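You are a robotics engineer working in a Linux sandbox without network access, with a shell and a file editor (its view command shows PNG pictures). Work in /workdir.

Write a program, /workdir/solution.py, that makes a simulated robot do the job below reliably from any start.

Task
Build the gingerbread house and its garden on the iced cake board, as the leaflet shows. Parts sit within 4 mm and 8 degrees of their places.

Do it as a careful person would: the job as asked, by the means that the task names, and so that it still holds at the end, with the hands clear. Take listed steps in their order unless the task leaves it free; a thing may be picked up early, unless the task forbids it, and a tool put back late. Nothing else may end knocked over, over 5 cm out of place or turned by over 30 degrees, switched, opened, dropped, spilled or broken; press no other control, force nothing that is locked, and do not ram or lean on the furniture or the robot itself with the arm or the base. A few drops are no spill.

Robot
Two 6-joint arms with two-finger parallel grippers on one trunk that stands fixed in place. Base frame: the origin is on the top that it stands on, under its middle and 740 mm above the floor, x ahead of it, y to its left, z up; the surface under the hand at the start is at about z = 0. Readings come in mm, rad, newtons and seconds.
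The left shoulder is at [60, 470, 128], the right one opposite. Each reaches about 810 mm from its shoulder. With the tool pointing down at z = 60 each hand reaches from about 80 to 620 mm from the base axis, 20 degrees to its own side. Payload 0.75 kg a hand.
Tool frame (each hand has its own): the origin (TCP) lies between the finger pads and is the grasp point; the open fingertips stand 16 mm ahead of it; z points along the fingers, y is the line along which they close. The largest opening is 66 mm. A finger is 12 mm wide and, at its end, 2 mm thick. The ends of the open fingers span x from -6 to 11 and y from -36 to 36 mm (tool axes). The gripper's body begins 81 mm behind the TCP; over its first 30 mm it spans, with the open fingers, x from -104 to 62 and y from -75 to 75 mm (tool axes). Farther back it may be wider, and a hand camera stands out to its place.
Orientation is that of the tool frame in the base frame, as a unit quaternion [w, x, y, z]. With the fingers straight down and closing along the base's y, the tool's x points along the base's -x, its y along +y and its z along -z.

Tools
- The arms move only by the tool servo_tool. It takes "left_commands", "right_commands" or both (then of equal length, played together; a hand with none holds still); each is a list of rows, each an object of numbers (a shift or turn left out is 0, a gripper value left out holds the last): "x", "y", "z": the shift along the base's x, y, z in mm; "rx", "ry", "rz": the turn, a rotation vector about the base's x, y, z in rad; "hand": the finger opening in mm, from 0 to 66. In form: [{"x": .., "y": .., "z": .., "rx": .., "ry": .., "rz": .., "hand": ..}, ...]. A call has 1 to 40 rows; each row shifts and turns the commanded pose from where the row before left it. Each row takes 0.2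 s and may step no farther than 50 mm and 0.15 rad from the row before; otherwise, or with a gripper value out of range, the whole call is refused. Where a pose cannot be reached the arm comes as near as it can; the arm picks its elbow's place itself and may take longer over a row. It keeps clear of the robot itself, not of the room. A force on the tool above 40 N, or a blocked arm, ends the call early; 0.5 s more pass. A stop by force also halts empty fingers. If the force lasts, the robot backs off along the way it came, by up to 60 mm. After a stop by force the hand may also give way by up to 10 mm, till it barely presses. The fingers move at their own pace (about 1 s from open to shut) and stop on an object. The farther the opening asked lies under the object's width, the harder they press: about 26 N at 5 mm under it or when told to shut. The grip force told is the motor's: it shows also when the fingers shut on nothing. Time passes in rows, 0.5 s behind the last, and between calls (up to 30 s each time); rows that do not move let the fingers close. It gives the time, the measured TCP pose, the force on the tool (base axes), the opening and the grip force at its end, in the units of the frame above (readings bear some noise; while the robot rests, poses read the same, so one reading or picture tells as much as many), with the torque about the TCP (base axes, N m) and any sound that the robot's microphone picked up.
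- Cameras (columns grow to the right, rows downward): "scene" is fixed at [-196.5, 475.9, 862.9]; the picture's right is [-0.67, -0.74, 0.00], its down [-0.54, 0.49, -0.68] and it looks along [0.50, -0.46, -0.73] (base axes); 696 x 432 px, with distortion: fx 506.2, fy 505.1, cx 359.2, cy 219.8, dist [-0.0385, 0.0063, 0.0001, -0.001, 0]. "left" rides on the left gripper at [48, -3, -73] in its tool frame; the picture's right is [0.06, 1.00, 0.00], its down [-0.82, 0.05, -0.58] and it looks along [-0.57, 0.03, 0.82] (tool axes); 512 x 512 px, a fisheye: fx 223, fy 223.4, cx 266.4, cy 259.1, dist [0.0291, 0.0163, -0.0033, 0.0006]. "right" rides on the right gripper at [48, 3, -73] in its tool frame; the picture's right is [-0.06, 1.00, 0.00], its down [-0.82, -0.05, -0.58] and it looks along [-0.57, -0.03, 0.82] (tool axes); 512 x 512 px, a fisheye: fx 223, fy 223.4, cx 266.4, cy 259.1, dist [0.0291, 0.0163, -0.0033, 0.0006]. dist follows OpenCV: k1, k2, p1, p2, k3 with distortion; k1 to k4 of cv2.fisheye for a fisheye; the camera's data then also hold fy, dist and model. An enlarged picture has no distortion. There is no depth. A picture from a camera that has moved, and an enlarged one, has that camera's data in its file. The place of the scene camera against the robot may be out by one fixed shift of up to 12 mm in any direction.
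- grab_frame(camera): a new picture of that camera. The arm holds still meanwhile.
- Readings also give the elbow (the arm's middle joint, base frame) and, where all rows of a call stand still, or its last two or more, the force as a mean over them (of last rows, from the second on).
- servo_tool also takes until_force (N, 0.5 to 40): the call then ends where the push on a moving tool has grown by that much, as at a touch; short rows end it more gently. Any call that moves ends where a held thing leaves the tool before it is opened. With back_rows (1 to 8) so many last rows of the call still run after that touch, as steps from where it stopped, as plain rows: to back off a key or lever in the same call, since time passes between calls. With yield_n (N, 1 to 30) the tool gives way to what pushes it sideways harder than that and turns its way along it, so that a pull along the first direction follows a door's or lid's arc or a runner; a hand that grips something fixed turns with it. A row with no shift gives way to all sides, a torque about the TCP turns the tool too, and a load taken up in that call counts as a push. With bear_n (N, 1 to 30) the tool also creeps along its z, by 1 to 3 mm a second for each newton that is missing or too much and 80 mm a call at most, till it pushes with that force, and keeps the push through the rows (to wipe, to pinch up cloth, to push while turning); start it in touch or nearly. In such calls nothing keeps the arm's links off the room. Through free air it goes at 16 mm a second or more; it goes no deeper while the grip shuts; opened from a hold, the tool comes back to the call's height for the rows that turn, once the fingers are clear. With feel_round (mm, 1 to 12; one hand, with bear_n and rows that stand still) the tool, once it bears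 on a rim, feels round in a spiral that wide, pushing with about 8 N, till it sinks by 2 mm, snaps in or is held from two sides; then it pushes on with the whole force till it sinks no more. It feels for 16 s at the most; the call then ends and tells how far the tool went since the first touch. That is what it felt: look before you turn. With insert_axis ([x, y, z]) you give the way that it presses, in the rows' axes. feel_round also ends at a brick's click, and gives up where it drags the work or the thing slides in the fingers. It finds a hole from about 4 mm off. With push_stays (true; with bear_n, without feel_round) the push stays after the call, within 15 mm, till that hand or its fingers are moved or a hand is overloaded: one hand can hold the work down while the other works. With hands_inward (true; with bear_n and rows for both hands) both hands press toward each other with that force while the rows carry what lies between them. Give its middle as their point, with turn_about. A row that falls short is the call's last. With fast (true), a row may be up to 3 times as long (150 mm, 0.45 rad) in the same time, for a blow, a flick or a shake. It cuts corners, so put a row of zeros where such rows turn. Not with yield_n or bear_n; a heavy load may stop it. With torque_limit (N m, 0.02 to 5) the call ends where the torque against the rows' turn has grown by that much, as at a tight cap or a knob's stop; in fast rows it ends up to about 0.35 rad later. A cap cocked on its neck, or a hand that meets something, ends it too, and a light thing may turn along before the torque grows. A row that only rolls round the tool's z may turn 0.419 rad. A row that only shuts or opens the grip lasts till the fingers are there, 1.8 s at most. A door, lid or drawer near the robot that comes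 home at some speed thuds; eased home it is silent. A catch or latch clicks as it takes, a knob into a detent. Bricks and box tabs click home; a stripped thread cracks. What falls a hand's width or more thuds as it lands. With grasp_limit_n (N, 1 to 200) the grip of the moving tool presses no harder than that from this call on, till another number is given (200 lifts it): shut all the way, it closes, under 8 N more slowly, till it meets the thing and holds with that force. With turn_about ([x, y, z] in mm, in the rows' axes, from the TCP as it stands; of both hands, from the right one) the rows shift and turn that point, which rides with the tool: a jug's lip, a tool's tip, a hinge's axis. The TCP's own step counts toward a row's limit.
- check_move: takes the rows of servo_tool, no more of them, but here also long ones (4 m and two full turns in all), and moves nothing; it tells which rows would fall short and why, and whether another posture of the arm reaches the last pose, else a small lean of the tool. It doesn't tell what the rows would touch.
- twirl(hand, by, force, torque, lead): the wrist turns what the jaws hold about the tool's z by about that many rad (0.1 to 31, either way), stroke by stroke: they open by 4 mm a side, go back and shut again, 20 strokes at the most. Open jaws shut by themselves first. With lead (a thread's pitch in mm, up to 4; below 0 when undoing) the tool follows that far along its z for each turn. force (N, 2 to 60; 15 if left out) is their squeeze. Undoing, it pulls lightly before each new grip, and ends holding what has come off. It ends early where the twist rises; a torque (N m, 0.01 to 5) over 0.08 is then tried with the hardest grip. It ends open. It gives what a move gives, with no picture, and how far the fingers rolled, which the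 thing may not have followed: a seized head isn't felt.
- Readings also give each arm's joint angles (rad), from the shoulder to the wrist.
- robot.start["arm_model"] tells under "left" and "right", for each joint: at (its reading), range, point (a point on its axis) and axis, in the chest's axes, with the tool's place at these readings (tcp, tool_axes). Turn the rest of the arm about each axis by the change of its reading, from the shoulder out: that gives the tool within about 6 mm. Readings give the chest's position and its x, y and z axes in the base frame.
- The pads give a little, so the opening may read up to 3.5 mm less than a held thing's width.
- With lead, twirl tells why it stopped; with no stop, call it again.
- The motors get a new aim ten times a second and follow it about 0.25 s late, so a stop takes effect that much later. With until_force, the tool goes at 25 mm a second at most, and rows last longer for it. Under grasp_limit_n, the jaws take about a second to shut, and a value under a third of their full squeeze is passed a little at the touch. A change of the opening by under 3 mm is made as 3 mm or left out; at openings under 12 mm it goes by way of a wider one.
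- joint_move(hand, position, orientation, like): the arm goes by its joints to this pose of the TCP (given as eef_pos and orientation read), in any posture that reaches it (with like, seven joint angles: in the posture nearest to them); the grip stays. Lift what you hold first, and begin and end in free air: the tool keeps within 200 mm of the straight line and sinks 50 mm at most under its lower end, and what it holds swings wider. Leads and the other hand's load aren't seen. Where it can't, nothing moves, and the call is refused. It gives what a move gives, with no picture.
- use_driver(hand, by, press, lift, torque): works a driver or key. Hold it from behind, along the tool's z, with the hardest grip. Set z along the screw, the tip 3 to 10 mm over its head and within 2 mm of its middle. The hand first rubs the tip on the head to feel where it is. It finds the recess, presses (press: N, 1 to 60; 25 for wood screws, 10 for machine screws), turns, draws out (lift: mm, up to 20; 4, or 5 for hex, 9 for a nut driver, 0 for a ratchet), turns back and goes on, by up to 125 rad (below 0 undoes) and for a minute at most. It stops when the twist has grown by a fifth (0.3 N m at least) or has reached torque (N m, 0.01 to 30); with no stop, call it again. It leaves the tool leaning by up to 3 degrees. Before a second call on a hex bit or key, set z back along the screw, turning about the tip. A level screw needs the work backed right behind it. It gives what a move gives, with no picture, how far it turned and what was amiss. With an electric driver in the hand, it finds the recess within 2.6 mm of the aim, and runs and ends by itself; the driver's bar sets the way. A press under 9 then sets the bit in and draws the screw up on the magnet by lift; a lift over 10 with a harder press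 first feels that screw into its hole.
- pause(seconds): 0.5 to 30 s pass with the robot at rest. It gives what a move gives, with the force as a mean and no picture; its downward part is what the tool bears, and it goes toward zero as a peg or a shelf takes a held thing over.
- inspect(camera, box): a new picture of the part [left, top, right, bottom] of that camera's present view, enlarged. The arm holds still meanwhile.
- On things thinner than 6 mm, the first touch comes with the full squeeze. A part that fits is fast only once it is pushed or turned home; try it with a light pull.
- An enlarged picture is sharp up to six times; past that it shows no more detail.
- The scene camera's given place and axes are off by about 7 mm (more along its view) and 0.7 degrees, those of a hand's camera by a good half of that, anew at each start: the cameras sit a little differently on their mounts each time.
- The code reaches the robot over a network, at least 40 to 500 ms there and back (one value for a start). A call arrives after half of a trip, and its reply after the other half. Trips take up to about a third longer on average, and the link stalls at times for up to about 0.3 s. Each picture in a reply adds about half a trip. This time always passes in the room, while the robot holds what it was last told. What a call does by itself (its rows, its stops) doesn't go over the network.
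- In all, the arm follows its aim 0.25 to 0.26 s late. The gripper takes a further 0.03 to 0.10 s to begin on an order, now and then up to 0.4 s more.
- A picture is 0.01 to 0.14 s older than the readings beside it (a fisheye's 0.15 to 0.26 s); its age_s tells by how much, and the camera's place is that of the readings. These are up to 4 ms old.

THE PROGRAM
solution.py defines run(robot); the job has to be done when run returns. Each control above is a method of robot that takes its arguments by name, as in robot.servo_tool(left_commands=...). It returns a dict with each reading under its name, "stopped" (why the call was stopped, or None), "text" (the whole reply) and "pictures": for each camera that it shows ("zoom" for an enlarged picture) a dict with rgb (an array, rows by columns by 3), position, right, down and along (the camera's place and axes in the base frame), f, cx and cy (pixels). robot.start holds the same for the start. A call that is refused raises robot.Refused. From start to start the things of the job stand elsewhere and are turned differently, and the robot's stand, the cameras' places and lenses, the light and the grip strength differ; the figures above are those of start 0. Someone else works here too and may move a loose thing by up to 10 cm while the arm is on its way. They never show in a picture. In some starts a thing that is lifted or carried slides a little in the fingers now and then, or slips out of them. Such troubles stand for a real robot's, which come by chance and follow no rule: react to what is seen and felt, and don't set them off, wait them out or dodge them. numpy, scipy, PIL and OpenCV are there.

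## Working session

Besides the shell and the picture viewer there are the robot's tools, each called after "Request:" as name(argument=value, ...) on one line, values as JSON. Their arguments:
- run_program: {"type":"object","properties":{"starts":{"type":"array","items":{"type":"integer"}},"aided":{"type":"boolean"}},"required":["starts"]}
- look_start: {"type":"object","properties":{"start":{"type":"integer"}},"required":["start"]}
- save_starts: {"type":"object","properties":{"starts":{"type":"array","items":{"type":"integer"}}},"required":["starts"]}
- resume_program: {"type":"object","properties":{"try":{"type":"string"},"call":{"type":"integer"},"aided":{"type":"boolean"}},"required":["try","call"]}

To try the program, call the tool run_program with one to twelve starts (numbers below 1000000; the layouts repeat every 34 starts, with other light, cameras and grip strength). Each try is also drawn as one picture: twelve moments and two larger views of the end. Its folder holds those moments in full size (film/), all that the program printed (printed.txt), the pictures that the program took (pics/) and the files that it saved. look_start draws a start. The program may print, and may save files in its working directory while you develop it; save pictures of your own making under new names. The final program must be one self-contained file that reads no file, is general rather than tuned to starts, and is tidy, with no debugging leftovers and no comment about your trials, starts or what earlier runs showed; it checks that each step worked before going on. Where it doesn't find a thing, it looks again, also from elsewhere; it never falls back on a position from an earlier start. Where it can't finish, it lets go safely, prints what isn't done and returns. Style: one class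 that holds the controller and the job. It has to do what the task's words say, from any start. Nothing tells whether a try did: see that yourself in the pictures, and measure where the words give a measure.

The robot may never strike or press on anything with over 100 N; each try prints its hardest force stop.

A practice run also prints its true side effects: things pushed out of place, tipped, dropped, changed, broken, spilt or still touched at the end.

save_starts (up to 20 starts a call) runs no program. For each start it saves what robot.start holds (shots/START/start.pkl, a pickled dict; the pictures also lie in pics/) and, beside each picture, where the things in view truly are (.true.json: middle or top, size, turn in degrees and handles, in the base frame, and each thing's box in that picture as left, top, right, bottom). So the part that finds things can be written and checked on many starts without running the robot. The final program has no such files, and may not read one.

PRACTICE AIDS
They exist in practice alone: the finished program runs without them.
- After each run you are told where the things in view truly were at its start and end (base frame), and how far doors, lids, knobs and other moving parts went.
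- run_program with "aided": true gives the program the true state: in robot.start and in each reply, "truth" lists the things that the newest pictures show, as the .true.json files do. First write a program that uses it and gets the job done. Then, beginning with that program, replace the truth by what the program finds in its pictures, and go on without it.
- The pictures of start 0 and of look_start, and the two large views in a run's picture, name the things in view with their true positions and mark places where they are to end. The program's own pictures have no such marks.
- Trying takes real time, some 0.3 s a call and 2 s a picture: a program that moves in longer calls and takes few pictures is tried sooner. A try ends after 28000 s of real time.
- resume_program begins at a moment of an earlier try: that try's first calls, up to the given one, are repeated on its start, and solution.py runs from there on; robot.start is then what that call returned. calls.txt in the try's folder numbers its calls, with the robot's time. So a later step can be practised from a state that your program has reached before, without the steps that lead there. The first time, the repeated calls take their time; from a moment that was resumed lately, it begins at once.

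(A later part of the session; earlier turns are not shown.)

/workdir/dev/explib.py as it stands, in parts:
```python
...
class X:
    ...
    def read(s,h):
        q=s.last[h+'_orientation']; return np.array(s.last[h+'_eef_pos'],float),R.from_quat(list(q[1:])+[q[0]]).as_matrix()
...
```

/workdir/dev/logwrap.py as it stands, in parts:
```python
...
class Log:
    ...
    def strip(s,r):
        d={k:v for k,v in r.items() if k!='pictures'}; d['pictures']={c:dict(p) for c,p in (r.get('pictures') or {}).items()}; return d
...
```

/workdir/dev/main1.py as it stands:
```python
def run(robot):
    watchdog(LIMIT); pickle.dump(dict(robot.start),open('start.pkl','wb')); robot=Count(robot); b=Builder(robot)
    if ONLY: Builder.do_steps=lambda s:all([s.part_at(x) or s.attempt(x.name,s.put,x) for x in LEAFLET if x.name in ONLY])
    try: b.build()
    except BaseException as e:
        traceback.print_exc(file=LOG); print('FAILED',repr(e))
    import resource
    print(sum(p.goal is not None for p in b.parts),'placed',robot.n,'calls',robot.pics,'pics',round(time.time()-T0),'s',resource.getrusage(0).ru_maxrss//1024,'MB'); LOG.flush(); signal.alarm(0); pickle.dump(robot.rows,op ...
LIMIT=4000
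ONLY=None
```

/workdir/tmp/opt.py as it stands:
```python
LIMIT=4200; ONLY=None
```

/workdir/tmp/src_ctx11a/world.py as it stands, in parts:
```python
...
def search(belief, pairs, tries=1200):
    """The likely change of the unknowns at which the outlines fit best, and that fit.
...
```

```bash
cd /workdir; f=runs/020_start105/log.txt; sed -n '1164,1265p' $f | grep -v "squash\|board q" | cut -c1-165 | awk '/app|down/{if(++k%3)next}1' 
```

```text
[1139 3087s] grasped 15.5 17.4 [ 0.15 -0.14  0.95] [ 0.05  0.   -0.06]
[1142 3091s]   down lost 0.0 h 12.7 [0.46 0.97 0.  ] [ 0.42 -0.41 -0.12] [-0.2, 1.5, -8.0]
[1144 3096s] way right 2 [ 47.  27.  75.  32.  67. -32.]
[1145 3104s] way left 2 [ 84.  12.  99. -56.  54. 122.]
[1148 3113s]   see rl roof q0.69 ['125/131 0.18', '118/140 0.14'] moved [-1.6  2.2 -5.5] [-3.  -0.4  2.8] err [-0.7  1.9 -0.1] -0.4
[1148 3114s]   round -41 of 69
[1150 3117s]   see rl window gable q0.85 ['26/28 0.57', '73/75 0.46'] moved [ 0.3 -0.2 -0.1] [ 0.1  0.  -0. ] err [-0.3  0.3 -0.1] -0.5
[1150 3117s]   see rl doorway gable q0.72 ['18/25 0.28', '157/199 0.21'] moved [-0.1 -0.   0.1] [-0.1 -0.   0. ] err [-0.1  0.   0.2] -0.4
[1150 3117s]   see rl roof q0.67 ['118/124 0.32', '96/110 0.49'] moved [ 0. -0.  0.] [-0.  0. -0.] err [0.2 0.5 0. ] -0.7
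[1150 3117s]   app 7.39 lost 0.0 [ 2.3  -2.66  1.9 ] [ 3.02  0.15 -2.68] None
[1153 3123s]   app 3.87 lost 0.0 [ 0.26  0.26 -0.16] [ 0.62 -0.02 -0.47] [10.7, 11.7, 0.1]
[1156 3125s]   see rl window gable q0.87 ['17/20 0.54', '71/72 0.89'] moved [-0.  0. -0.] [-0. -0.  0.] err [ 0.7  0.2 -0.1] -0.5
[1156 3126s]   see rl doorway gable q0.70 ['9/15 0.62', '168/216 0.13'] moved [-0.  0.  0.] [0. 0. 0.] err [-0.1  0.   0.2] -0.3
[1156 3126s]   see rl roof q0.73 ['83/90 0.31', '106/123 0.27'] moved [0.5 0.4 0.5] [ 1.7 -0.7 -0.8] err [-0.1  0.5 -0.6] -0.0
[1157 3128s]   app 6.97 lost 1.6 [-1.16  1.02 -0.74] [-1.28  0.91  0.64] [-6.1, -2.9, -0.3]
[1160 3131s]   app -1.78 lost 0.0 [-0.68  0.08 -0.08] [-0.18  0.09 -0.28] [5.6, 6.5, -2.4]
[1163 3134s]   app 0.22 lost 0.0 [ 0.88 -0.38  0.3 ] [-0.06 -0.16 -0.11] [8.1, 9.1, 1.3]
[1166 3138s]   app 2.91 lost 0.0 [0.51 0.   0.02] [-0.07 -0.34 -0.  ] [6.3, 5.8, 1.3]
[1169 3141s]   app 6.75 lost 0.0 [-0.49  0.7  -0.49] [ 0.1  -0.03  0.29] [-4.9, -5.2, -4.8]
[1173 3145s]   down lost 0.0 h 16.1 [ 0.02  0.16 -0.11] [ 0.24 -0.07 -0.18] [10.8, 11.0, -0.8]
[1176 3148s]   down lost 0.0 h 10.2 [ 0.73  0.61 -0.38] [-0.3   0.23 -0.46] [11.1, 11.7, 0.2]
[1179 3153s]   down lost 0.0 h 5.5 [ 0.59 -0.52  0.38] [-0.41  0.13  0.03] [5.3, 7.6, 5.8]
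[1182 3159s]   down lost 1.0 h 0.5 [ 2.28 -0.24  0.27] [-0.31 -0.05 -0.56] [-6.0, 1.6, 6.7]
[1185 3163s]   see rl window gable q0.86 ['14/16 0.08', '50/52 0.13'] moved [ 0.  -0.7 -0.1] [ 1.  -0.   0.7] err [ 0.3 -0.8 -0.2] 0.2
[1185 3163s]   see rl doorway gable q0.69 ['19/24 0.39', '132/166 0.10'] moved [ 0.3 -1.3  0.2] [-0.3  2.7  0.2] err [-0.1 -0.1  0.4] -0.1
[1185 3163s]   see rl roof q0.45 ['68/133 1.48', '39/114 1.66'] moved [2.5 2.7 5. ] [ 8.7 -2.3 -2.7] err [-0.1 -0.9 -1.8] -6.6
[1187 3168s]   see rl roof q0.67 ['96/116 0.20', '49/69 0.17'] moved [2.7 2.1 5. ] [ 0.7 -3.5  4.3] err [-0.5  0.1 -0.6] -0.4
[1189 3171s]   see rl roof q0.68 ['118/154 0.37', '94/117 0.17'] moved [ 0.4 -0.4  0.4] [-0.1 -0.8 -0.2] err [-0.1  0.4 -0.2] -0.6
[1189 3171s] DOWN 0 True height 4.8 top 8.0
[1192 3178s]   app -1.96 lost 0.0 [ 0.78 -0.36  0.28] [-0.02  0.1  -0.84] [5.7, 6.9, 1.5]
[1194 3180s]   see rl window gable q0.91 ['22/27 0.19', '61/61 0.07'] moved [ 0.2 -0.   0.3] [-0.6  0.1 -0.3] err [0.8 0.5 0.1] -0.1
[1194 3180s]   see rl doorway gable q0.67 ['16/25 0.37', '141/188 0.08'] moved [-0.4  0.  -0.1] [ 0.4 -2.6  0.4] err [ 0.3 -0.1  0.3] -0.6
[1194 3180s]   see rl roof q0.65 ['94/120 0.33', '65/103 0.13'] moved [ 0.4 -0.1 -0. ] [ 0.1  0.3 -0.2] err [0.7 0.4 0.2] -0.2
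[1196 3183s]   app -0.75 lost 0.0 [-0.57 -0.22  0.12] [-0.1  -0.03  0.12] [9.8, 9.5, -1.3]
[1199 3187s]   app 1.10 lost 0.0 [ 0.39 -0.34  0.24] [-0.21  0.12 -0.01] [10.8, 11.8, -0.4]
[1202 3190s]   down lost 0.0 h 13.5 [ 0.4  -0.25  0.19] [-0.13  0.05 -0.07] [10.6, 10.1, -0.1]
[1205 3195s]   down lost 0.6 h 9.4 [-0.21  0.88 -0.6 ] [-0.46  0.21  0.09] [-0.3, 3.2, 2.4]
[1208 3200s]   down lost 1.9 h 5.2 [ 1.03 -0.88  0.64] [-0.63 -0.2   0.18] [1.8, 1.9, 10.9]
[1211 3207s]   down lost 3.8 h 2.4 [ 1.81 -0.81  0.63] [-0.45  0.14 -0.5 ] [-3.9, 3.2, 8.7]
[1214 3212s]   see rl window gable q0.85 ['14/16 0.09', '35/41 0.15'] moved [-0.1  0.  -0. ] [0.1 0.1 0.4] err [ 0.8 -0.5  0.1] -0.8
[1214 3212s]   see rl doorway gable q0.73 ['22/26 0.55', '136/160 0.10'] moved [ 0.3 -0.1  0.4] [-0.9  3.1 -0.3] err [ 0.5 -0.8 -0.3] 0.0
[1214 3212s]   see rl roof q0.41 ['82/130 1.25', '36/121 1.74'] moved [1.  1.4 2.8] [ 3.  -3.2  2.3] err [ 0.6 -1.6 -1.9] -1.3
[1216 3217s]   see rl roof q0.80 ['77/104 0.60', '48/71 0.20'] moved [2.1 1.7 4. ] [-0.6 -2.4  2.8] err [ 0.8 -1.3 -1.3] -0.8
[1218 3220s]   see rl roof q0.65 ['112/146 0.42', '85/119 0.25'] moved [0.2 0.7 0. ] [0.3 0.1 1.5] err [ 0.2 -0.8 -1.3] 0.7
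[1218 3220s] DOWN 1 True height 6.0 top 6.5
[1219 3223s] TROUBLE roof a part has slipped out of the fingers
```

```bash
cd /workdir; for d in runs/018* runs/017*; do echo -n "${d: -2} "; awk '/ROUTE/{r=($4=="roof")} r&&/DOWN/{printf "%s/%s ",$7,$9} r&&/PLACED/{printf "=> %s %s | ",$9,$11} r&&/TROUBLE/{printf "T "}' $d/log.txt; echo; done; python3 - <<'E'
import re,glob,collections,numpy as np
mx=[]
for f in glob.glob('runs/018*/log.txt')+glob.glob('runs/020*/log.txt'):
    cur=[];
    for l in open(f):
        m=re.search(r'  app (\S+) lost (\S+)',l)
        if m: cur.append((float(m[1]),float(m[2])))
        elif cur and not 'text' in l:
            mx.append((max(c[1] for c in cur),cur[-1][1],cur[-1][0],f[5:16],l[:50].strip())); cur=[]
a=np.array([m[0] for m in mx]); print(len(a),[(t,(a>t).sum()) for t in (1,2,3,3.5,4,5,6)])
for m in mx:
    if m[0]>3.5: print(m)
E
```

```text
68 -0.8/0.3 => 0.53 0.52 | 16.7/17.2 26.7/27.5 0.4/2.0 => 0.81 0.39 | 
69 4.7/8.7 5.5/8.9 7.8/15.2 33.9/36.6 3.6/8.6 T T T 25.3/40.1 T T T 
72 -1.2/0.2 => 1.87 0.45 | -0.4/-0.2 => 1.55 0.52 | 
75 -0.7/0.8 => 0.90 0.30 | 13.3/10.2 0.4/1.6 => 0.91 0.53 | 
79 -0.8/0.7 => 0.98 0.26 | 0.3/0.6 => 1.07 0.37 | T 
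80 2.9/6.7 -1.0/0.9 => 0.80 0.81 | -2.2/-1.4 => 0.98 1.04 | 
81 -0.3/-0.5 => 0.77 0.38 | -1.5/-0.4 => 0.77 0.24 | 
87 -0.4/0.6 => 1.01 0.81 | 5.2/8.1 13.3/12.8 -1.3/2.7 => 0.91 0.24 | 
44 
45 
46 
47 
48 
49 
50 
51 
942 [(1, np.int64(235)), (2, np.int64(145)), (3, np.int64(91)), (3.5, np.int64(72)), (4, np.int64(55)), (5, np.int64(36)), (6, np.int64(22))]
(3.6, 1.0, 0.84, '018_start75', '[299 541s]   down lost 0.0 h 72.1 [-0.3   0.02 -0.')
(4.7, 0.0, 1.71, '018_start75', '[1054 1898s]   down lost 2.0 h 21.5 [ 0.16 -1.91 -')
(6.0, 6.0, 3.71, '018_start75', '[1089 1948s] TROUBLE cane the fingers do not get r')
(6.1, 6.1, 3.96, '018_start75', '[1186 2077s] TROUBLE cane the fingers do not get r')
(5.4, 0.0, 2.58, '018_start69', '[603 1064s]   down lost 0.0 h 17.4 [ 0.25 -0.32 -0')
(6.6, 6.6, 7.73, '018_start69', '[726 1320s]   squash 0.938 width 15.2 of 17.4')
(5.6, 1.8, 0.96, '018_start69', '[762 1378s]   down lost 1.6 h 16.6 [-0.16  0.55 -0')
(6.3, 6.3, 10.4, '018_start69', '[790 1426s]   squash 0.824 width 13.3 of 17.4')
(4.7, 1.0, 1.36, '018_start69', '[828 1495s]   squash 0.832 width 12.9 of 17.4')
(5.1, 2.9, 1.79, '018_start69', '[849 1525s]   down lost 1.2 h 15.8 [-0.31  0.87 -0')
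(6.7, 6.7, 10.04, '018_start69', '[1045 2154s]   squash 0.922 width 15.9 of 17.4')
(6.6, 6.6, 12.15, '018_start69', '[1052 2175s] TROUBLE roof a move was stopped: out')
(5.3, 5.3, 1.35, '018_start69', '[1161 2493s]   down lost 1.4 h 19.2 [ 0.21  0.36 -')
(3.6, 1.0, -0.59, '018_start79', '[110 294s]   down lost 0.0 h 12.6 [-0.18 -0.09 -0.')
(3.7, 0.0, 0.16, '018_start79', '[232 485s]   down lost 0.0 h 36.1 [ 0.07 -0.31 -0.')
(4.7, 0.8, 0.55, '018_start79', '[360 722s]   down lost 0.0 h 11.6 [0.43 0.43 0.  ]')
(3.6, 2.3, 0.5, '018_start79', '[682 1454s]   down lost 0.0 h 14.3 [-0.88 -0.37  0')
(4.2, 4.2, 0.51, '018_start79', '[865 1752s]   down lost 1.2 h 23.3 [-0.72 -1.03 -0')
(5.8, 5.8, 0.21, '018_start79', '[916 1837s]   down lost 2.0 h 23.3 [ 0.02 -1.2  -0')
(5.0, 2.3, -0.38, '018_start79', '[1154 2237s]   squash 1.000 width 6.1 of 7.0')
(4.0, 2.1, 2.52, '018_start87', '[170 363s]   down lost 0.0 h 12.4 [ 0.37  0.61 -0.')
(4.9, 0.0, 8.86, '018_start87', '[727 1362s]   down lost 6.2 h 17.6 [-1.13 -1.99  0')
(4.8, 2.8, -0.2, '018_start87', '[738 1374s]   squash 1.000 width 6.0 of 7.0')
(6.2, 6.2, 3.89, '018_start87', '[874 1586s]   squash 0.975 width 30.1 of 31.0')
(3.9, 1.6, 0.12, '018_start68', '[194 421s]   down lost 0.0 h 13.2 [ 0.32 -0.02 -0.')
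(3.8, 0.3, 1.46, '018_start68', '[523 1043s]   down lost 0.0 h 17.0 [ 0.01 -0.13  0')
(6.5, 6.5, 6.81, '018_start68', '[584 1149s]   squash 0.943 width 15.4 of 17.4')
(4.1, 0.2, 1.17, '018_start68', '[600 1172s]   down lost 0.0 h 16.6 [-0.63 -0.25 -0')
(5.5, 0.0, 9.92, '018_start68', '[1164 2142s]   down lost 0.0 h 14.5 [ 1.12  0.58 -')
(3.8, 1.2, 0.7, '018_start80', '[125 335s]   down lost 0.0 h 14.8 [ 0.07  0.3  -0.')
(4.1, 0.0, -1.0, '018_start80', '[310 685s]   squash 0.912 width 4.8 of 7.0')
(8.0, 8.0, 7.7, '018_start80', '[316 696s]   squash 0.897 width 4.8 of 7.0')
(5.6, 4.0, 14.25, '018_start80', '[339 736s]   down lost 0.0 h 71.3 [ 0.13 -0.94  0.')
(3.9, 0.0, 1.0, '018_start80', '[350 756s]   squash 0.908 width 4.8 of 7.0')
(5.4, 0.6, -1.59, '018_start80', '[387 819s]   squash 0.890 width 4.8 of 7.0')
(6.3, 6.3, 0.71, '018_start80', '[881 1816s]   squash 1.000 width 6.5 of 7.0')
(3.7, 3.7, 0.92, '018_start80', '[999 2026s]   squash 0.884 width 5.4 of 7.0')
(5.2, 3.3, -0.12, '018_start80', '[1018 2072s]   squash 0.897 width 5.1 of 7.0')
(3.7, 0.0, -2.24, '018_start72', '[248 547s]   down lost 0.0 h 81.1 [-0.99 -0.08  0.')
(4.0, 0.0, 2.81, '018_start72', '[342 721s]   down lost 0.0 h 73.1 [-1.18 -0.56  0.')
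(5.9, 5.1, 3.32, '018_start72', '[421 871s]   down lost 0.0 h 12.3 [ 0.67  0.19 -0.')
(3.6, 1.5, 1.48, '018_start72', '[1274 2655s]   squash 1.000 width 5.6 of 7.0')
(4.4, 2.0, -0.83, '018_start72', '[1468 3047s]   down lost 0.0 h 24.9 [-0.24 -2.28')
(4.0, 2.8, -0.25, '018_start81', '[143 342s]   down lost 0.0 h 11.8 [0.7  0.45 0.  ]')
(5.2, 0.0, 1.58, '018_start81', '[455 829s]   down lost 0.0 h 12.0 [0.23 1.15 0.  ]')
(3.6, 3.6, 6.18, '020_start10', '[1029 3139s]   down lost 1.4 h 21.8 [-0.04 -0.8  -')
(4.0, 4.0, 2.3, '020_start10', '[538 1471s]   down lost 0.0 h 6.9 [ 0.43  0.03 -0.')
(4.8, 4.8, 0.46, '020_start10', '[961 2342s]   down lost 0.0 h 16.1 [-0.26  1.16 -0')
(4.8, 2.8, 3.57, '020_start10', '[997 2397s]   down lost 0.0 h 18.0 [ 0.91 -0.45  0')
(5.2, 0.0, 1.86, '020_start10', '[1055 2501s]   down lost 1.8 h 20.8 [-0.31  0.23 -')
(8.4, 8.4, 6.22, '020_start10', '[1072 2532s]   squash 0.940 width 15.2 of 17.4')
(4.1, 3.9, 1.14, '020_start10', '[1080 2545s]   squash 0.940 width 15.2 of 17.4')
(8.1, 8.1, 7.2, '020_start10', '[1086 2558s]   squash 0.940 width 15.2 of 17.4')
(6.7, 6.7, 2.32, '020_start10', '[1096 2575s]   squash 0.939 width 15.2 of 17.4')
(6.9, 6.9, 9.68, '020_start10', '[1101 2584s]   squash 0.942 width 15.2 of 17.4')
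(6.2, 6.2, 2.25, '020_start10', '[1112 2603s]   squash 0.942 width 15.2 of 17.4')
(6.7, 6.7, 8.97, '020_start10', '[1117 2613s]   squash 0.941 width 15.2 of 17.4')
(8.4, 8.4, 9.23, '020_start10', '[176 514s]   squash 0.990 width 5.8 of 7.0')
(3.8, 0.0, -1.25, '020_start10', '[1333 3467s]   down lost 2.7 h 23.5 [ 0.58 -1.09 -')
(4.6, 0.0, 0.57, '020_start10', '[1633 3929s]   down lost 0.4 h 9.6 [0.1  0.05 0.03')
(4.8, 4.8, 2.05, '020_start10', '[154 514s] TROUBLE door a move was stopped: stoppe')
(4.8, 4.7, 6.61, '020_start10', '[646 1715s]   down lost 0.0 h 62.3 [ 1.12 -0.7  -0')
(7.3, 7.3, 11.7, '020_start10', '[239 651s]   squash 0.824 width 4.9 of 7.0')
(6.6, 6.6, 7.14, '020_start10', '[730 1583s]   squash 0.703 width 3.8 of 7.0')
(9.6, 9.6, 10.07, '020_start10', '[755 1616s]   squash 0.707 width 3.8 of 7.0')
(4.2, 0.0, -1.17, '020_start10', '[778 1650s]   down lost 0.0 h 70.9 [ 0.47 -0.38 -0')
(6.6, 6.6, 8.01, '020_start10', '[803 1684s]   squash 0.700 width 3.8 of 7.0')
(5.1, 0.0, -1.27, '020_start10', '[822 1712s]   down lost 0.0 h 56.3 [ 0.95  0.61 -0')
(4.7, 1.5, -0.95, '020_start10', '[866 1805s]   squash 0.705 width 3.8 of 7.0')
(6.4, 6.4, 2.08, '020_start10', '[908 1865s]   squash 0.733 width 3.8 of 7.0')
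(6.1, 6.1, 9.24, '020_start10', '[915 1876s]   squash 0.728 width 3.8 of 7.0')
(4.4, 1.9, -0.79, '020_start10', '[950 1928s]   squash 0.721 width 3.8 of 7.0')
```

```bash
cd /workdir; cat > dev/seg.py <<'E'
"""seg.py run name k: the log of the k-th fitting of a part, thinned"""
import sys,re
L=open('/workdir/runs/%s/log.txt'%sys.argv[1]).read().split('\n'); idx=[i for i,l in enumerate(L) if 'ROUTE '+sys.argv[2] in l]; i=idx[int(sys.argv[3])]
j=next(k for k in range(i+1,len(L)) if 'ROUTE' in L[k] or k==len(L)-1); seg=L[i:j]
g=max([k for k,l in enumerate(seg) if 'grasped' in l] or [0]); print(seg[0][:250]); seg=seg[g:]
for k,l in enumerate(seg):
    if 'squash' in l or ' board q' in l or l.startswith(' ') or 'round' in l: continue
    if '  app' in l and k+1<len(seg) and '  app' in seg[k+1]: continue
    if '  down' in l and k+2<len(seg) and '  down' in seg[k+2] and k%2: continue
    print(re.sub(r" +"," ",re.sub(r"\['.*'\] ","",re.sub(r'^\[(\d+) \d+s\]',r'\1',l)))[:140])
E
python3 dev/seg.py 018_start68 roof 1; python3 dev/seg.py 018_start87 roof 1
```

```text
[538 1069s] ROUTE roof [('left', array([ 0.,  0., 16.]), array([-0.35, -0.61, -0.71]))] 3.371980889497281
550 grasped 15.8 17.4 [ 0.93 -0.58 0.6 ] [-0.14 -0.32 -0.03]
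552 down lost 0.0 h 16.9 [-0.32 0.47 0. ] [-0.04 -0.14 -0.01] [-1.0, 0.5, -8.2]
554 down lost 0.0 h 5.0 [ 0.27 -0.25 0. ] [ 0.03 -0.26 -0.09] [0.0, 0.5, -8.4]
555 down lost 0.0 h -1.4 [ 0.3 -0.51 0. ] [ 0.03 -0.25 -0.1 ] [-0.8, -0.1, -8.8]
555 way left 3 [ 64. 42. 44. 12. 76. -132.]
557 way right 1 [ 25. 12. 104. 54. 73. -73.]
560 see lr roof q0.80 moved [-0.2 -0.1 -0.7] [ 0.2 -0.4 -0.1] err [ 1.2 -0.4 -0.2] 0.5
562 see lr window gable q0.85 moved [-0.3 0.1 0.3] [ 0.1 -0.1 0. ] err [-0.7 0.1 0.1] 0.7
562 see lr doorway gable q0.85 moved [-0.1 0.1 -0.1] [-0. 0.1 0.2] err [ 0. -0.3 0.1] 0.4
562 see lr roof q0.78 moved [-0. 0. 0.] [-0. -0. 0.] err [-0.3 -0.4 0.1] 0.4
565 app -0.39 lost 0.0 [ 0.04 -0.73 -0.02] [-0.38 -0.24 0.27] [-8.7, 16.4, -7.3]
567 see lr window gable q0.85 moved [-0.1 0. 0. ] [-0. 0. -0.] err [-0.7 0. 0.2] 0.7
567 see lr doorway gable q0.83 moved [ 0. -0. -0.] [-0. 0. -0.] err [ 0. -0.3 0.1] 0.4
567 see lr roof q0.73 moved [0.2 0.1 0.2] [-0.1 0.1 -0. ] err [-0.3 -0.5 -0.7] 0.4
569 app 1.00 lost 0.0 [-0.08 0.38 -0.03] [ 0.07 -0.06 0.02] [9.0, -16.7, 2.6]
570 down lost 0.0 h 12.7 [ 1.61 -1.03 1. ] [-0.03 0.09 0.01] [-3.1, 5.1, -4.9]
571 down lost 6.8 h 15.9 [-3.13 -0.32 -2.09] [0.46 0.31 0.19] [-12.2, 22.0, -5.3]
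574 see lr window gable q0.85 moved [-0.3 0.3 0.2] [-0.9 -0.1 0.7] err [-0.4 -0.1 0.3] 0.4
574 see lr doorway gable q0.82 moved [-0.1 -0.1 0.2] [ 0.2 0.1 -0.1] err [0.1 0. 0.4] 0.3
574 see lr roof q0.77 moved [-0.1 0.1 0.3] [0.3 0.3 0.6] err [-0. 0.1 0.2] -0.0
574 DOWN 0 True height 16.7 top 17.2
576 app -0.91 lost 0.0 [ 0.24 -0.11 0.15] [-0.45 -0.2 -0.28] [14.0, -25.9, 3.3]
578 see lr window gable q0.85 moved [ 0. -0.1 0.1] [-0.1 0.1 0.1] err [-0.4 -0. 0.5] 0.5
578 see lr doorway gable q0.83 moved [ 0. -0.1 0.1] [-0.2 0. -0.2] err [ 0.1 -0.1 0.5] 0.2
578 see lr roof q0.77 moved [0. 0.1 0.2] [ 0.1 0.1 -0.1] err [ 0.2 -0.8 -0.3] -0.3
581 app 6.81 lost 6.5 [-4.93 1.73 -3.15] [0.73 0.22 0.25] [-13.0, 22.2, -6.6]
584 see lr window gable q0.87 moved [-0. -0.1 0.1] [-0.1 0.1 0.1] err [-0.4 -0. 0.6] 0.5
584 see lr doorway gable q0.86 moved [-0. -0. 0.1] [-0.1 0.1 -0.1] err [ 0. -0.2 0.6] 0.1
584 see lr roof q0.79 moved [0.1 0.1 0.1] [-0. 0.1 0. ] err [ 0.3 -0.6 -0.2] 0.1
584 DOWN 1 True height 26.7 top 27.5
586 app 1.03 lost 0.0 [1.05 0.72 0.75] [0.03 0.17 0.62] [13.3, -24.9, 3.2]
588 see lr window gable q0.87 moved [ 0. 0. -0.] [-0. -0. -0.] err [-0.4 -0. 0.5] 0.6
588 see lr doorway gable q0.84 moved [-0. 0. 0.] [-0. 0. -0.1] err [ 0. -0.3 0.6] 0.0
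588 see lr roof q0.78 moved [0.1 0. 0.2] [ 0.1 0.1 -0.1] err [-0.1 -1. -0.5] -0.2
599 app 1.17 lost 0.2 [-0.24 0.2 -0.15] [0.06 0.3 0.14] [-0.3, -0.7, 3.6]
600 down lost 0.0 h 16.6 [-0.63 -0.25 -0.43] [0.06 0.28 0.03] [-2.2, 2.7, 2.8]
602 down lost 0.0 h 8.8 [ 1.08 -0.12 0.71] [-0.33 0.11 0.06] [-12.0, 21.0, -5.1]
604 down lost 0.0 h 2.7 [0.58 0.28 0.41] [0.25 0.07 0.2 ] [5.1, -10.8, 5.8]
605 down lost 0.0 h 1.0 [ 0.38 -0.59 0.21] [ 0.09 -0.27 0.15] [-11.4, 19.1, -3.1]
608 see lr window gable q0.83 moved [ 0.3 0. -0.1] [-0.1 0. -0.3] err [-0.7 -0.1 0.5] 0.3
608 see lr doorway gable q0.72 moved [-0.1 -0.2 -0. ] [ 0. 0. -0.4] err [ 0. -1.1 0.7] 0.6
608 see lr roof q0.77 moved [ 0.1 -0.1 0.9] [-1. -0.1 -0.9] err [ 0.6 -0.3 0.1] 0.5
608 DOWN 2 True height 0.4 top 2.0
613 see lr window gable q0.87 moved [ 0.1 -0.1 -0. ] [0.6 0. 0.1] err [ 0.2 -0.7 0.5] 0.2
613 see lr doorway gable q0.81 moved [ 0.2 0.2 -0.2] [ 0.1 -0. -0.2] err [ 0.1 -0.2 0.4] 0.5
613 see lr roof q0.82 moved [-0.5 -1.2 0.1] [ 1. -0.1 1.1] err [ 0.2 -0.1 -0.7] -0.4
613 PLACED roof attempt 2 True miss 0.81 mm 0.39 deg
[473 875s] ROUTE roof [('left', array([ 0.,  0., 14.]), array([-0.  , -0.26, -0.97]))] 0.9986498706977371
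485 grasped 15.4 17.4 [0.36 0.31 1.37] [-0.24 -0.11 -0.04]
487 down lost 0.0 h 18.4 [0.17 0.11 0. ] [-0.17 -0.4 -0.19] [-0.1, 0.4, -9.6]
489 down lost 0.0 h 5.7 [-0.37 -0.19 0. ] [-0.21 -0.11 -0.19] [0.9, -2.0, -7.4]
490 down lost 0.0 h 0.0 [0.9 0. 0. ] [ 0.02 0.03 -0.04] [-0.4, 0.8, -8.7]
490 way left 2 [ 51. 29. 70. 24. 61. -43.]
491 way right 1 [ 27. 37. 60. 48. 97. 132.]
494 see lr roof q0.67 moved [-0.1 -0.4 -0.6] [ 0.1 -0.1 0.2] err [ 0. -0.6 0.3] 0.1
496 see lr window gable q0.72 moved [ 0.6 -0.6 -0.2] [ 0.1 0.6 -0.4] err [-0.6 -0.4 -0.1] -0.1
496 see lr doorway gable q0.68 moved [-0.1 -0. 0.1] [ 0. -0. 0.1] err [ 0.6 -0.8 -0.1] 0.3
496 see lr roof q0.70 moved [-0. -0. -0.] [-0. -0. 0.] err [0.2 0.3 0.2] -0.1
497 app 0.47 lost 0.0 [0.24 0.25 0.17] [-0.33 -0.31 -0.18] [7.3, -7.9, 4.1]
499 see lr window gable q0.77 moved [0. 0.1 0.1] [ 0.1 0. -0. ] err [-0.5 -0.3 -0. ] -0.1
499 see lr doorway gable q0.81 moved [0. 0. 0.] [ 0. 0. -0.] err [ 0.6 -0.8 -0. ] 0.3
499 see lr roof q0.63 moved [-0.1 -0.2 -0.1] [-0.1 -0.2 -0. ] err [ 0.6 -0.3 -0.3] -0.1
506 app 1.47 lost 0.0 [ 0.03 -0.01 -0.01] [ 0.32 0.08 -0.01] [-0.7, 0.7, 2.3]
508 down lost 0.0 h 13.9 [-0.34 0.77 0.51] [ 0.39 0. -0.6 ] [12.7, -15.5, 0.8]
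510 down lost 1.8 h 12.5 [-0.43 -0.96 -0.65] [0.52 0.19 0.1 ] [12.7, -16.9, 1.9]
512 down lost 1.7 h 7.7 [-2.56 -1.36 -0.94] [ 0.34 0.6 -0.21] [12.0, -12.7, 2.7]
513 down lost 3.4 h 7.5 [-2.39 -0.87 -0.61] [ 0.5 0.76 -0.23] [12.6, -10.7, 3.6]
516 see lr window gable q0.52 moved [-0.3 -0.2 -0.4] [-0. -0.6 0.6] err [ 0.7 1.8 -0.4] 0.5
516 see lr doorway gable q0.74 moved [-0.1 0.2 -0.2] [-0.4 0.2 0.1] err [ 1. -0.7 -0.3] 0.5
516 see lr roof q0.70 moved [ 0.1 -0.7 0.4] [-1.1 2.7 2.4] err [ 1. -0.2 -0.5] -0.0
516 DOWN 0 True height 5.2 top 8.1
519 app -1.13 lost 0.0 [-0.14 0.14 0.09] [ 0.15 -0.28 -0.42] [-3.9, 5.5, 0.9]
521 see lr window gable q0.73 moved [-0.2 -0.3 0.2] [-0.3 0.9 -0.1] err [-0.3 -0.6 -0. ] 0.5
521 see lr doorway gable q0.84 moved [0.1 0.1 0. ] [0. 0.1 0.1] err [ 1. -0.4 -0.1] 0.5
521 see lr roof q0.67 moved [ 0. -0.1 -0.1] [ 0.1 0.1 -0.3] err [ 0.7 -0. 0.3] 0.4
532 app -1.36 lost 0.0 [0.38 0.19 0.13] [-0.01 -0.07 -0.04] [13.3, -15.2, 1.3]
533 down lost 0.1 h 15.6 [ 0.53 -0.34 -0.22] [0.23 0.22 0.16] [12.1, -16.2, 1.4]
534 down lost 1.4 h 15.1 [ 0.59 -0.85 -0.57] [0.38 0.41 0.3 ] [11.7, -16.4, 1.6]
535 down lost 3.4 h 15.1 [-0.62 -1.09 -0.74] [0.76 0.14 0.28] [4.7, -6.1, 2.9]
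538 see lr window gable q0.81 moved [ 0.5 0.5 -0.1] [-0.1 0.1 -0.5] err [ 0.1 -0.1 -0. ] -0.0
538 see lr doorway gable q0.82 moved [ 0.1 0.4 -0.1] [ 0.1 -0.1 0. ] err [ 0.6 -0.2 -0.2] 0.5
538 see lr roof q0.70 moved [ 0. -0.1 -0.1] [ 0. -0.4 -0.1] err [ 1. 0. -0.8] -0.1
538 DOWN 1 True height 13.3 top 12.8
541 app 1.27 lost 0.5 [-1.14 -0.08 -0.07] [0.16 0.39 0.08] [1.7, -0.7, 4.1]
543 see lr window gable q0.77 moved [-0.1 -0.1 -0.2] [ 0.1 -0. -0.1] err [ 0.3 0.9 -0.2] -0.1
543 see lr doorway gable q0.81 moved [ 0.1 0.3 -0. ] [ 0.1 -0.1 -0.1] err [ 0.5 -0.2 -0. ] 0.4
543 see lr roof q0.64 moved [ 0.1 -0.2 -0. ] [-0. -0. -0.1] err [ 0.7 0. -0.1] 0.3
549 app 1.49 lost 1.5 [-0.22 -0.28 -0.19] [ 0.07 0.08 -0.05] [11.3, -14.7, 0.6]
550 down lost 0.0 h 13.8 [0.36 0.05 0.03] [-0.14 -0.05 0.1 ] [13.0, -15.7, 1.1]
552 down lost 2.4 h 12.8 [ 0.15 -0.65 -0.44] [0.42 0.02 0.11] [11.6, -15.4, 1.2]
554 down lost 0.0 h 7.0 [-0.11 -0.46 -0.31] [ 0.11 0.25 -0.31] [7.8, -9.4, 2.4]
556 down lost 0.0 h 2.5 [ 0.12 -0.16 -0.11] [-0.01 0.1 0.08] [8.8, -11.9, 0.9]
558 down lost 2.5 h 1.5 [0.85 0.08 0.06] [0.85 0. 0.14] [5.6, -11.7, 4.6]
559 down lost 1.6 h -0.4 [ 0.08 -1.01 -0.68] [0.29 0.27 0.16] [0.2, -4.7, 6.4]
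562 see lr window gable q0.63 moved [-0. -0.1 0.1] [ 0.7 -0.4 0.2] err [ 1.1 1.5 -0. ] 0.1
562 see lr doorway gable q0.82 moved [ 0.1 0. -0. ] [-0.3 0.3 0.2] err [ 0.1 0.2 -0. ] 0.5
562 see lr roof q0.73 moved [-0.3 -1.1 0.7] [-2.9 -0.1 -0.1] err [ 0.5 -0.5 -1.3] -0.1
562 DOWN 2 True height -1.3 top 2.7
567 see lr window gable q0.63 moved [ 0.1 0.1 -0.2] [ 0.2 -0.7 0.1] err [ 1.3 0.9 -0.2] 0.3
567 see lr doorway gable q0.51 moved [ 0.2 -0.1 0. ] [ 0.2 -0.3 0.2] err [ 0.4 0.1 -0. ] 0.9
567 see lr roof q0.67 moved [ 0.2 -2. 0.1] [ 3.1 0.1 -0.1] err [ 0.9 -0.1 -0.7] -0.2
567 PLACED roof attempt 2 True miss 0.91 mm 0.24 deg
```

```bash
cd /workdir; ls; wc -l src/*.py dev/*.py; cat dev/opt.sh dev/mk.sh
```

```text
dev
pics
runs
shots
solution.py
src
start0
tmp
    71 src/arm.py
   213 src/find.py
   235 src/geo.py
   836 src/job.py
   188 src/kit.py
   266 src/plan.py
   195 src/vision.py
   181 src/world.py
    28 dev/bench.py
    26 dev/boardfit.py
    25 dev/boardfit2.py
     9 dev/boardtest.py
    40 dev/cam.py
    22 dev/chim.py
    83 dev/devjob.py
    33 dev/drops.py
    66 dev/dv.py
     5 dev/ed.py
    43 dev/ekf1.py
    37 dev/exp_fine.py
    30 dev/exp_fric.py
    26 dev/exp_two.py
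    38 dev/explib.py
    35 dev/explib2.py
    53 dev/fake.py
    10 dev/findtest.py
    11 dev/fine1.py
    22 dev/fingerfit.py
    17 dev/fits.py
    23 dev/flatplan.py
    16 dev/fric1.py
    18 dev/fric2.py
    28 dev/kin0.py
    31 dev/kin1.py
    31 dev/kin2.py
    35 dev/kin3.py
     6 dev/kin4.py
    54 dev/kitfit.py
    32 dev/kitp.py
    34 dev/lag3.py
    25 dev/lagdata.py
    17 dev/lags.py
     9 dev/lags2.py
    11 dev/logwrap.py
    10 dev/main1.py
    15 dev/main2.py
    10 dev/masks.py
    11 dev/noway.py
     8 dev/pic.py
    40 dev/plantest.py
    12 dev/plot.py
     8 dev/reads.py
    25 dev/rect.py
    50 dev/replay.py
    15 dev/resurvey.py
    10 dev/seg.py
    32 dev/snap.py
    19 dev/st.py
     7 dev/sub.py
    22 dev/surveys.py
     7 dev/sv.py
    22 dev/svshow.py
    14 dev/t.py
    11 dev/truthat.py
     9 dev/truthlog.py
   247 dev/vision_old.py
  3818 total
#!/bin/bash
# opt.sh "python settings" -> solution.py with the dev hooks
cd /workdir; echo "$1" > tmp/opt.py; dev/mk.sh dev/devjob.py dev/main1.py tmp/opt.py
#!/bin/bash
# mk.sh files... -> solution.py
cd /workdir; cat src/geo.py src/vision.py src/arm.py src/world.py src/kit.py src/plan.py $(ls src/find.py 2>/dev/null) src/job.py "$@" | grep -v -E '^from (geo|vision|arm|kit|find|plan|world|job) import' > solution.py
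```

```bash
cd /workdir; cat src/arm.py
```

```text
from geo import *

# ---------------------------------------------------------------- the arms

SIDE = {'left': -1, 'right': 1}
UPPER_ARM, FOREARM, HAND = (59.55, 300.0), 300.0, 200.0
TOOL_AXES = np.array([[0.0, 0, 1], [0, 1, 0], [-1, 0, 0]])
DOWN = pose(pitch=180)
JOINT_LOW, JOINT_HIGH = np.array([[-30, -50, 30, -150, 12, -170], [110, 66, 150, 150, 121, 170]])


def links(hand, q):
    """The frames of the six joints and of the tool at the joint angles q."""
    s, (waist, shoulder, elbow, twist, wrist, roll) = SIDE[hand], q
    steps = [((60, -470 * s, 128), (0, 0, s * waist)), ((0, 0, 0), (0, shoulder, 0)),
             ((UPPER_ARM[0], 0, UPPER_ARM[1]), (0, elbow - np.pi / 2, 0)), ((FOREARM, 0, 0), (s * twist, 0, 0)),
             ((0, 0, 0), (0, wrist, 0)), ((0, 0, 0), (s * roll, 0, 0))]
    frames = [np.eye(4)]
    for shift, vector in steps:
        frames.append(frames[-1] @ frame(shift, turn(vector)))
    return frames[1:] + [frames[-1] @ frame((HAND, 0, 0), TOOL_AXES)]


def forward(hand, q):
    return links(hand, q)[-1]


def jacobian(hand, q):
    """How the tool shifts and turns with each joint."""
    frames, s = links(hand, q), SIDE[hand]
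    axes = np.array([sign * T[:3, k] for T, k, sign in zip(frames, (2, 1, 1, 0, 1, 0), (s, 1, 1, s, 1, s))])
    return np.c_[np.cross(axes, frames[-1][:3, 3] - np.array([T[:3, 3] for T in frames[:6]])), axes].T


def backward(hand, T):
    """The joint angles, elbow up, that give the tool's poses T; beyond its reach the arm is stretched out."""
    s, upper = SIDE[hand], np.hypot(*UPPER_ARM)
    x, y, z = np.moveaxis(T[..., :3, 3] - HAND * T[..., :3, 2] - [60, -470 * s, 128], -1, 0)
    span, lean = np.sqrt(x * x + y * y + z * z), np.arctan2(*UPPER_ARM)
    at_shoulder = np.arccos(np.clip((upper ** 2 + span ** 2 - FOREARM ** 2) / (2 * upper * span), -1, 1))
    bend = np.arccos(np.clip((span ** 2 - upper ** 2 - FOREARM ** 2) / (2 * upper * FOREARM), -1, 1))
    waist, shoulder, elbow = np.arctan2(y, x), np.arctan2(np.hypot(x, y), z) - at_shoulder - lean, bend + lean
    forearm = Rotation.from_euler('ZY', np.stack([waist, shoulder + elbow - np.pi / 2], -1).reshape(-1, 2))
    M = forearm.inv().as_matrix().reshape(T.shape[:-2] + (3, 3)) @ T[..., :3, :3] @ TOOL_AXES.T
    return np.stack([s * waist, shoulder, elbow, s * np.arctan2(M[..., 1, 0], -M[..., 2, 0]),
                     np.arccos(np.clip(M[..., 0, 0], -1, 1)), s * np.arctan2(M[..., 0, 1], M[..., 0, 2])], -1)


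def leeway(q):
    """How many degrees postures keep from the joints' limits, from the robot's pole and from the wall beside the table."""
    waist, shoulder, elbow, degrees = q[..., 0], q[..., 1], q[..., 2], np.degrees(q)
    wall = 90 + (300 * np.sin(shoulder) - 25) * np.sin(waist) - 40 * np.abs(np.cos(waist))
    reach = UPPER_ARM[0] * np.cos(shoulder) + UPPER_ARM[1] * np.sin(shoulder) + FOREARM * np.sin(shoulder + elbow)
    pole = np.maximum(92 - degrees[..., 0], (385 - reach) / 5)
    return np.minimum(np.minimum(degrees - JOINT_LOW, JOINT_HIGH - degrees).min(-1), np.minimum(wall / 4, pole))


def loads(hand, q):
    """About how hard gravity turns each joint, in N m."""
    frames, s = links(hand, q), SIDE[hand]
    masses = np.array([0.8, 0.4, 0.45, 0.12, 0.65])
    centres = np.array([carry(frames[k], p) for k, p in (
        (1, (20, 0, 210)), (2, (100, 0, 0)), (3, (250, 0, 0)), (4, (45, 0, 10)), (6, (-15, 0, -100)))])
    axes = [sign * T[:3, k] for T, k, sign in zip(frames, (2, 1, 1, 0, 1, 0), (s, 1, 1, s, 1, s))]
    return np.array([axes[j] @ np.cross(masses[max(j - 1, 0):] @ (centres[max(j - 1, 0):] - frames[j][:3, 3]),
                                        (0, 0, -9.81e-3)) for j in range(6)])


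def error_shares(hand, q):
    """How the joints' true angles differ from their readings: by fixed offsets, and by giving under load."""
    return np.c_[np.eye(6), np.diag(loads(hand, q) - [0, 7, 5, 0, 0, 0])[:, 1:5]]
```

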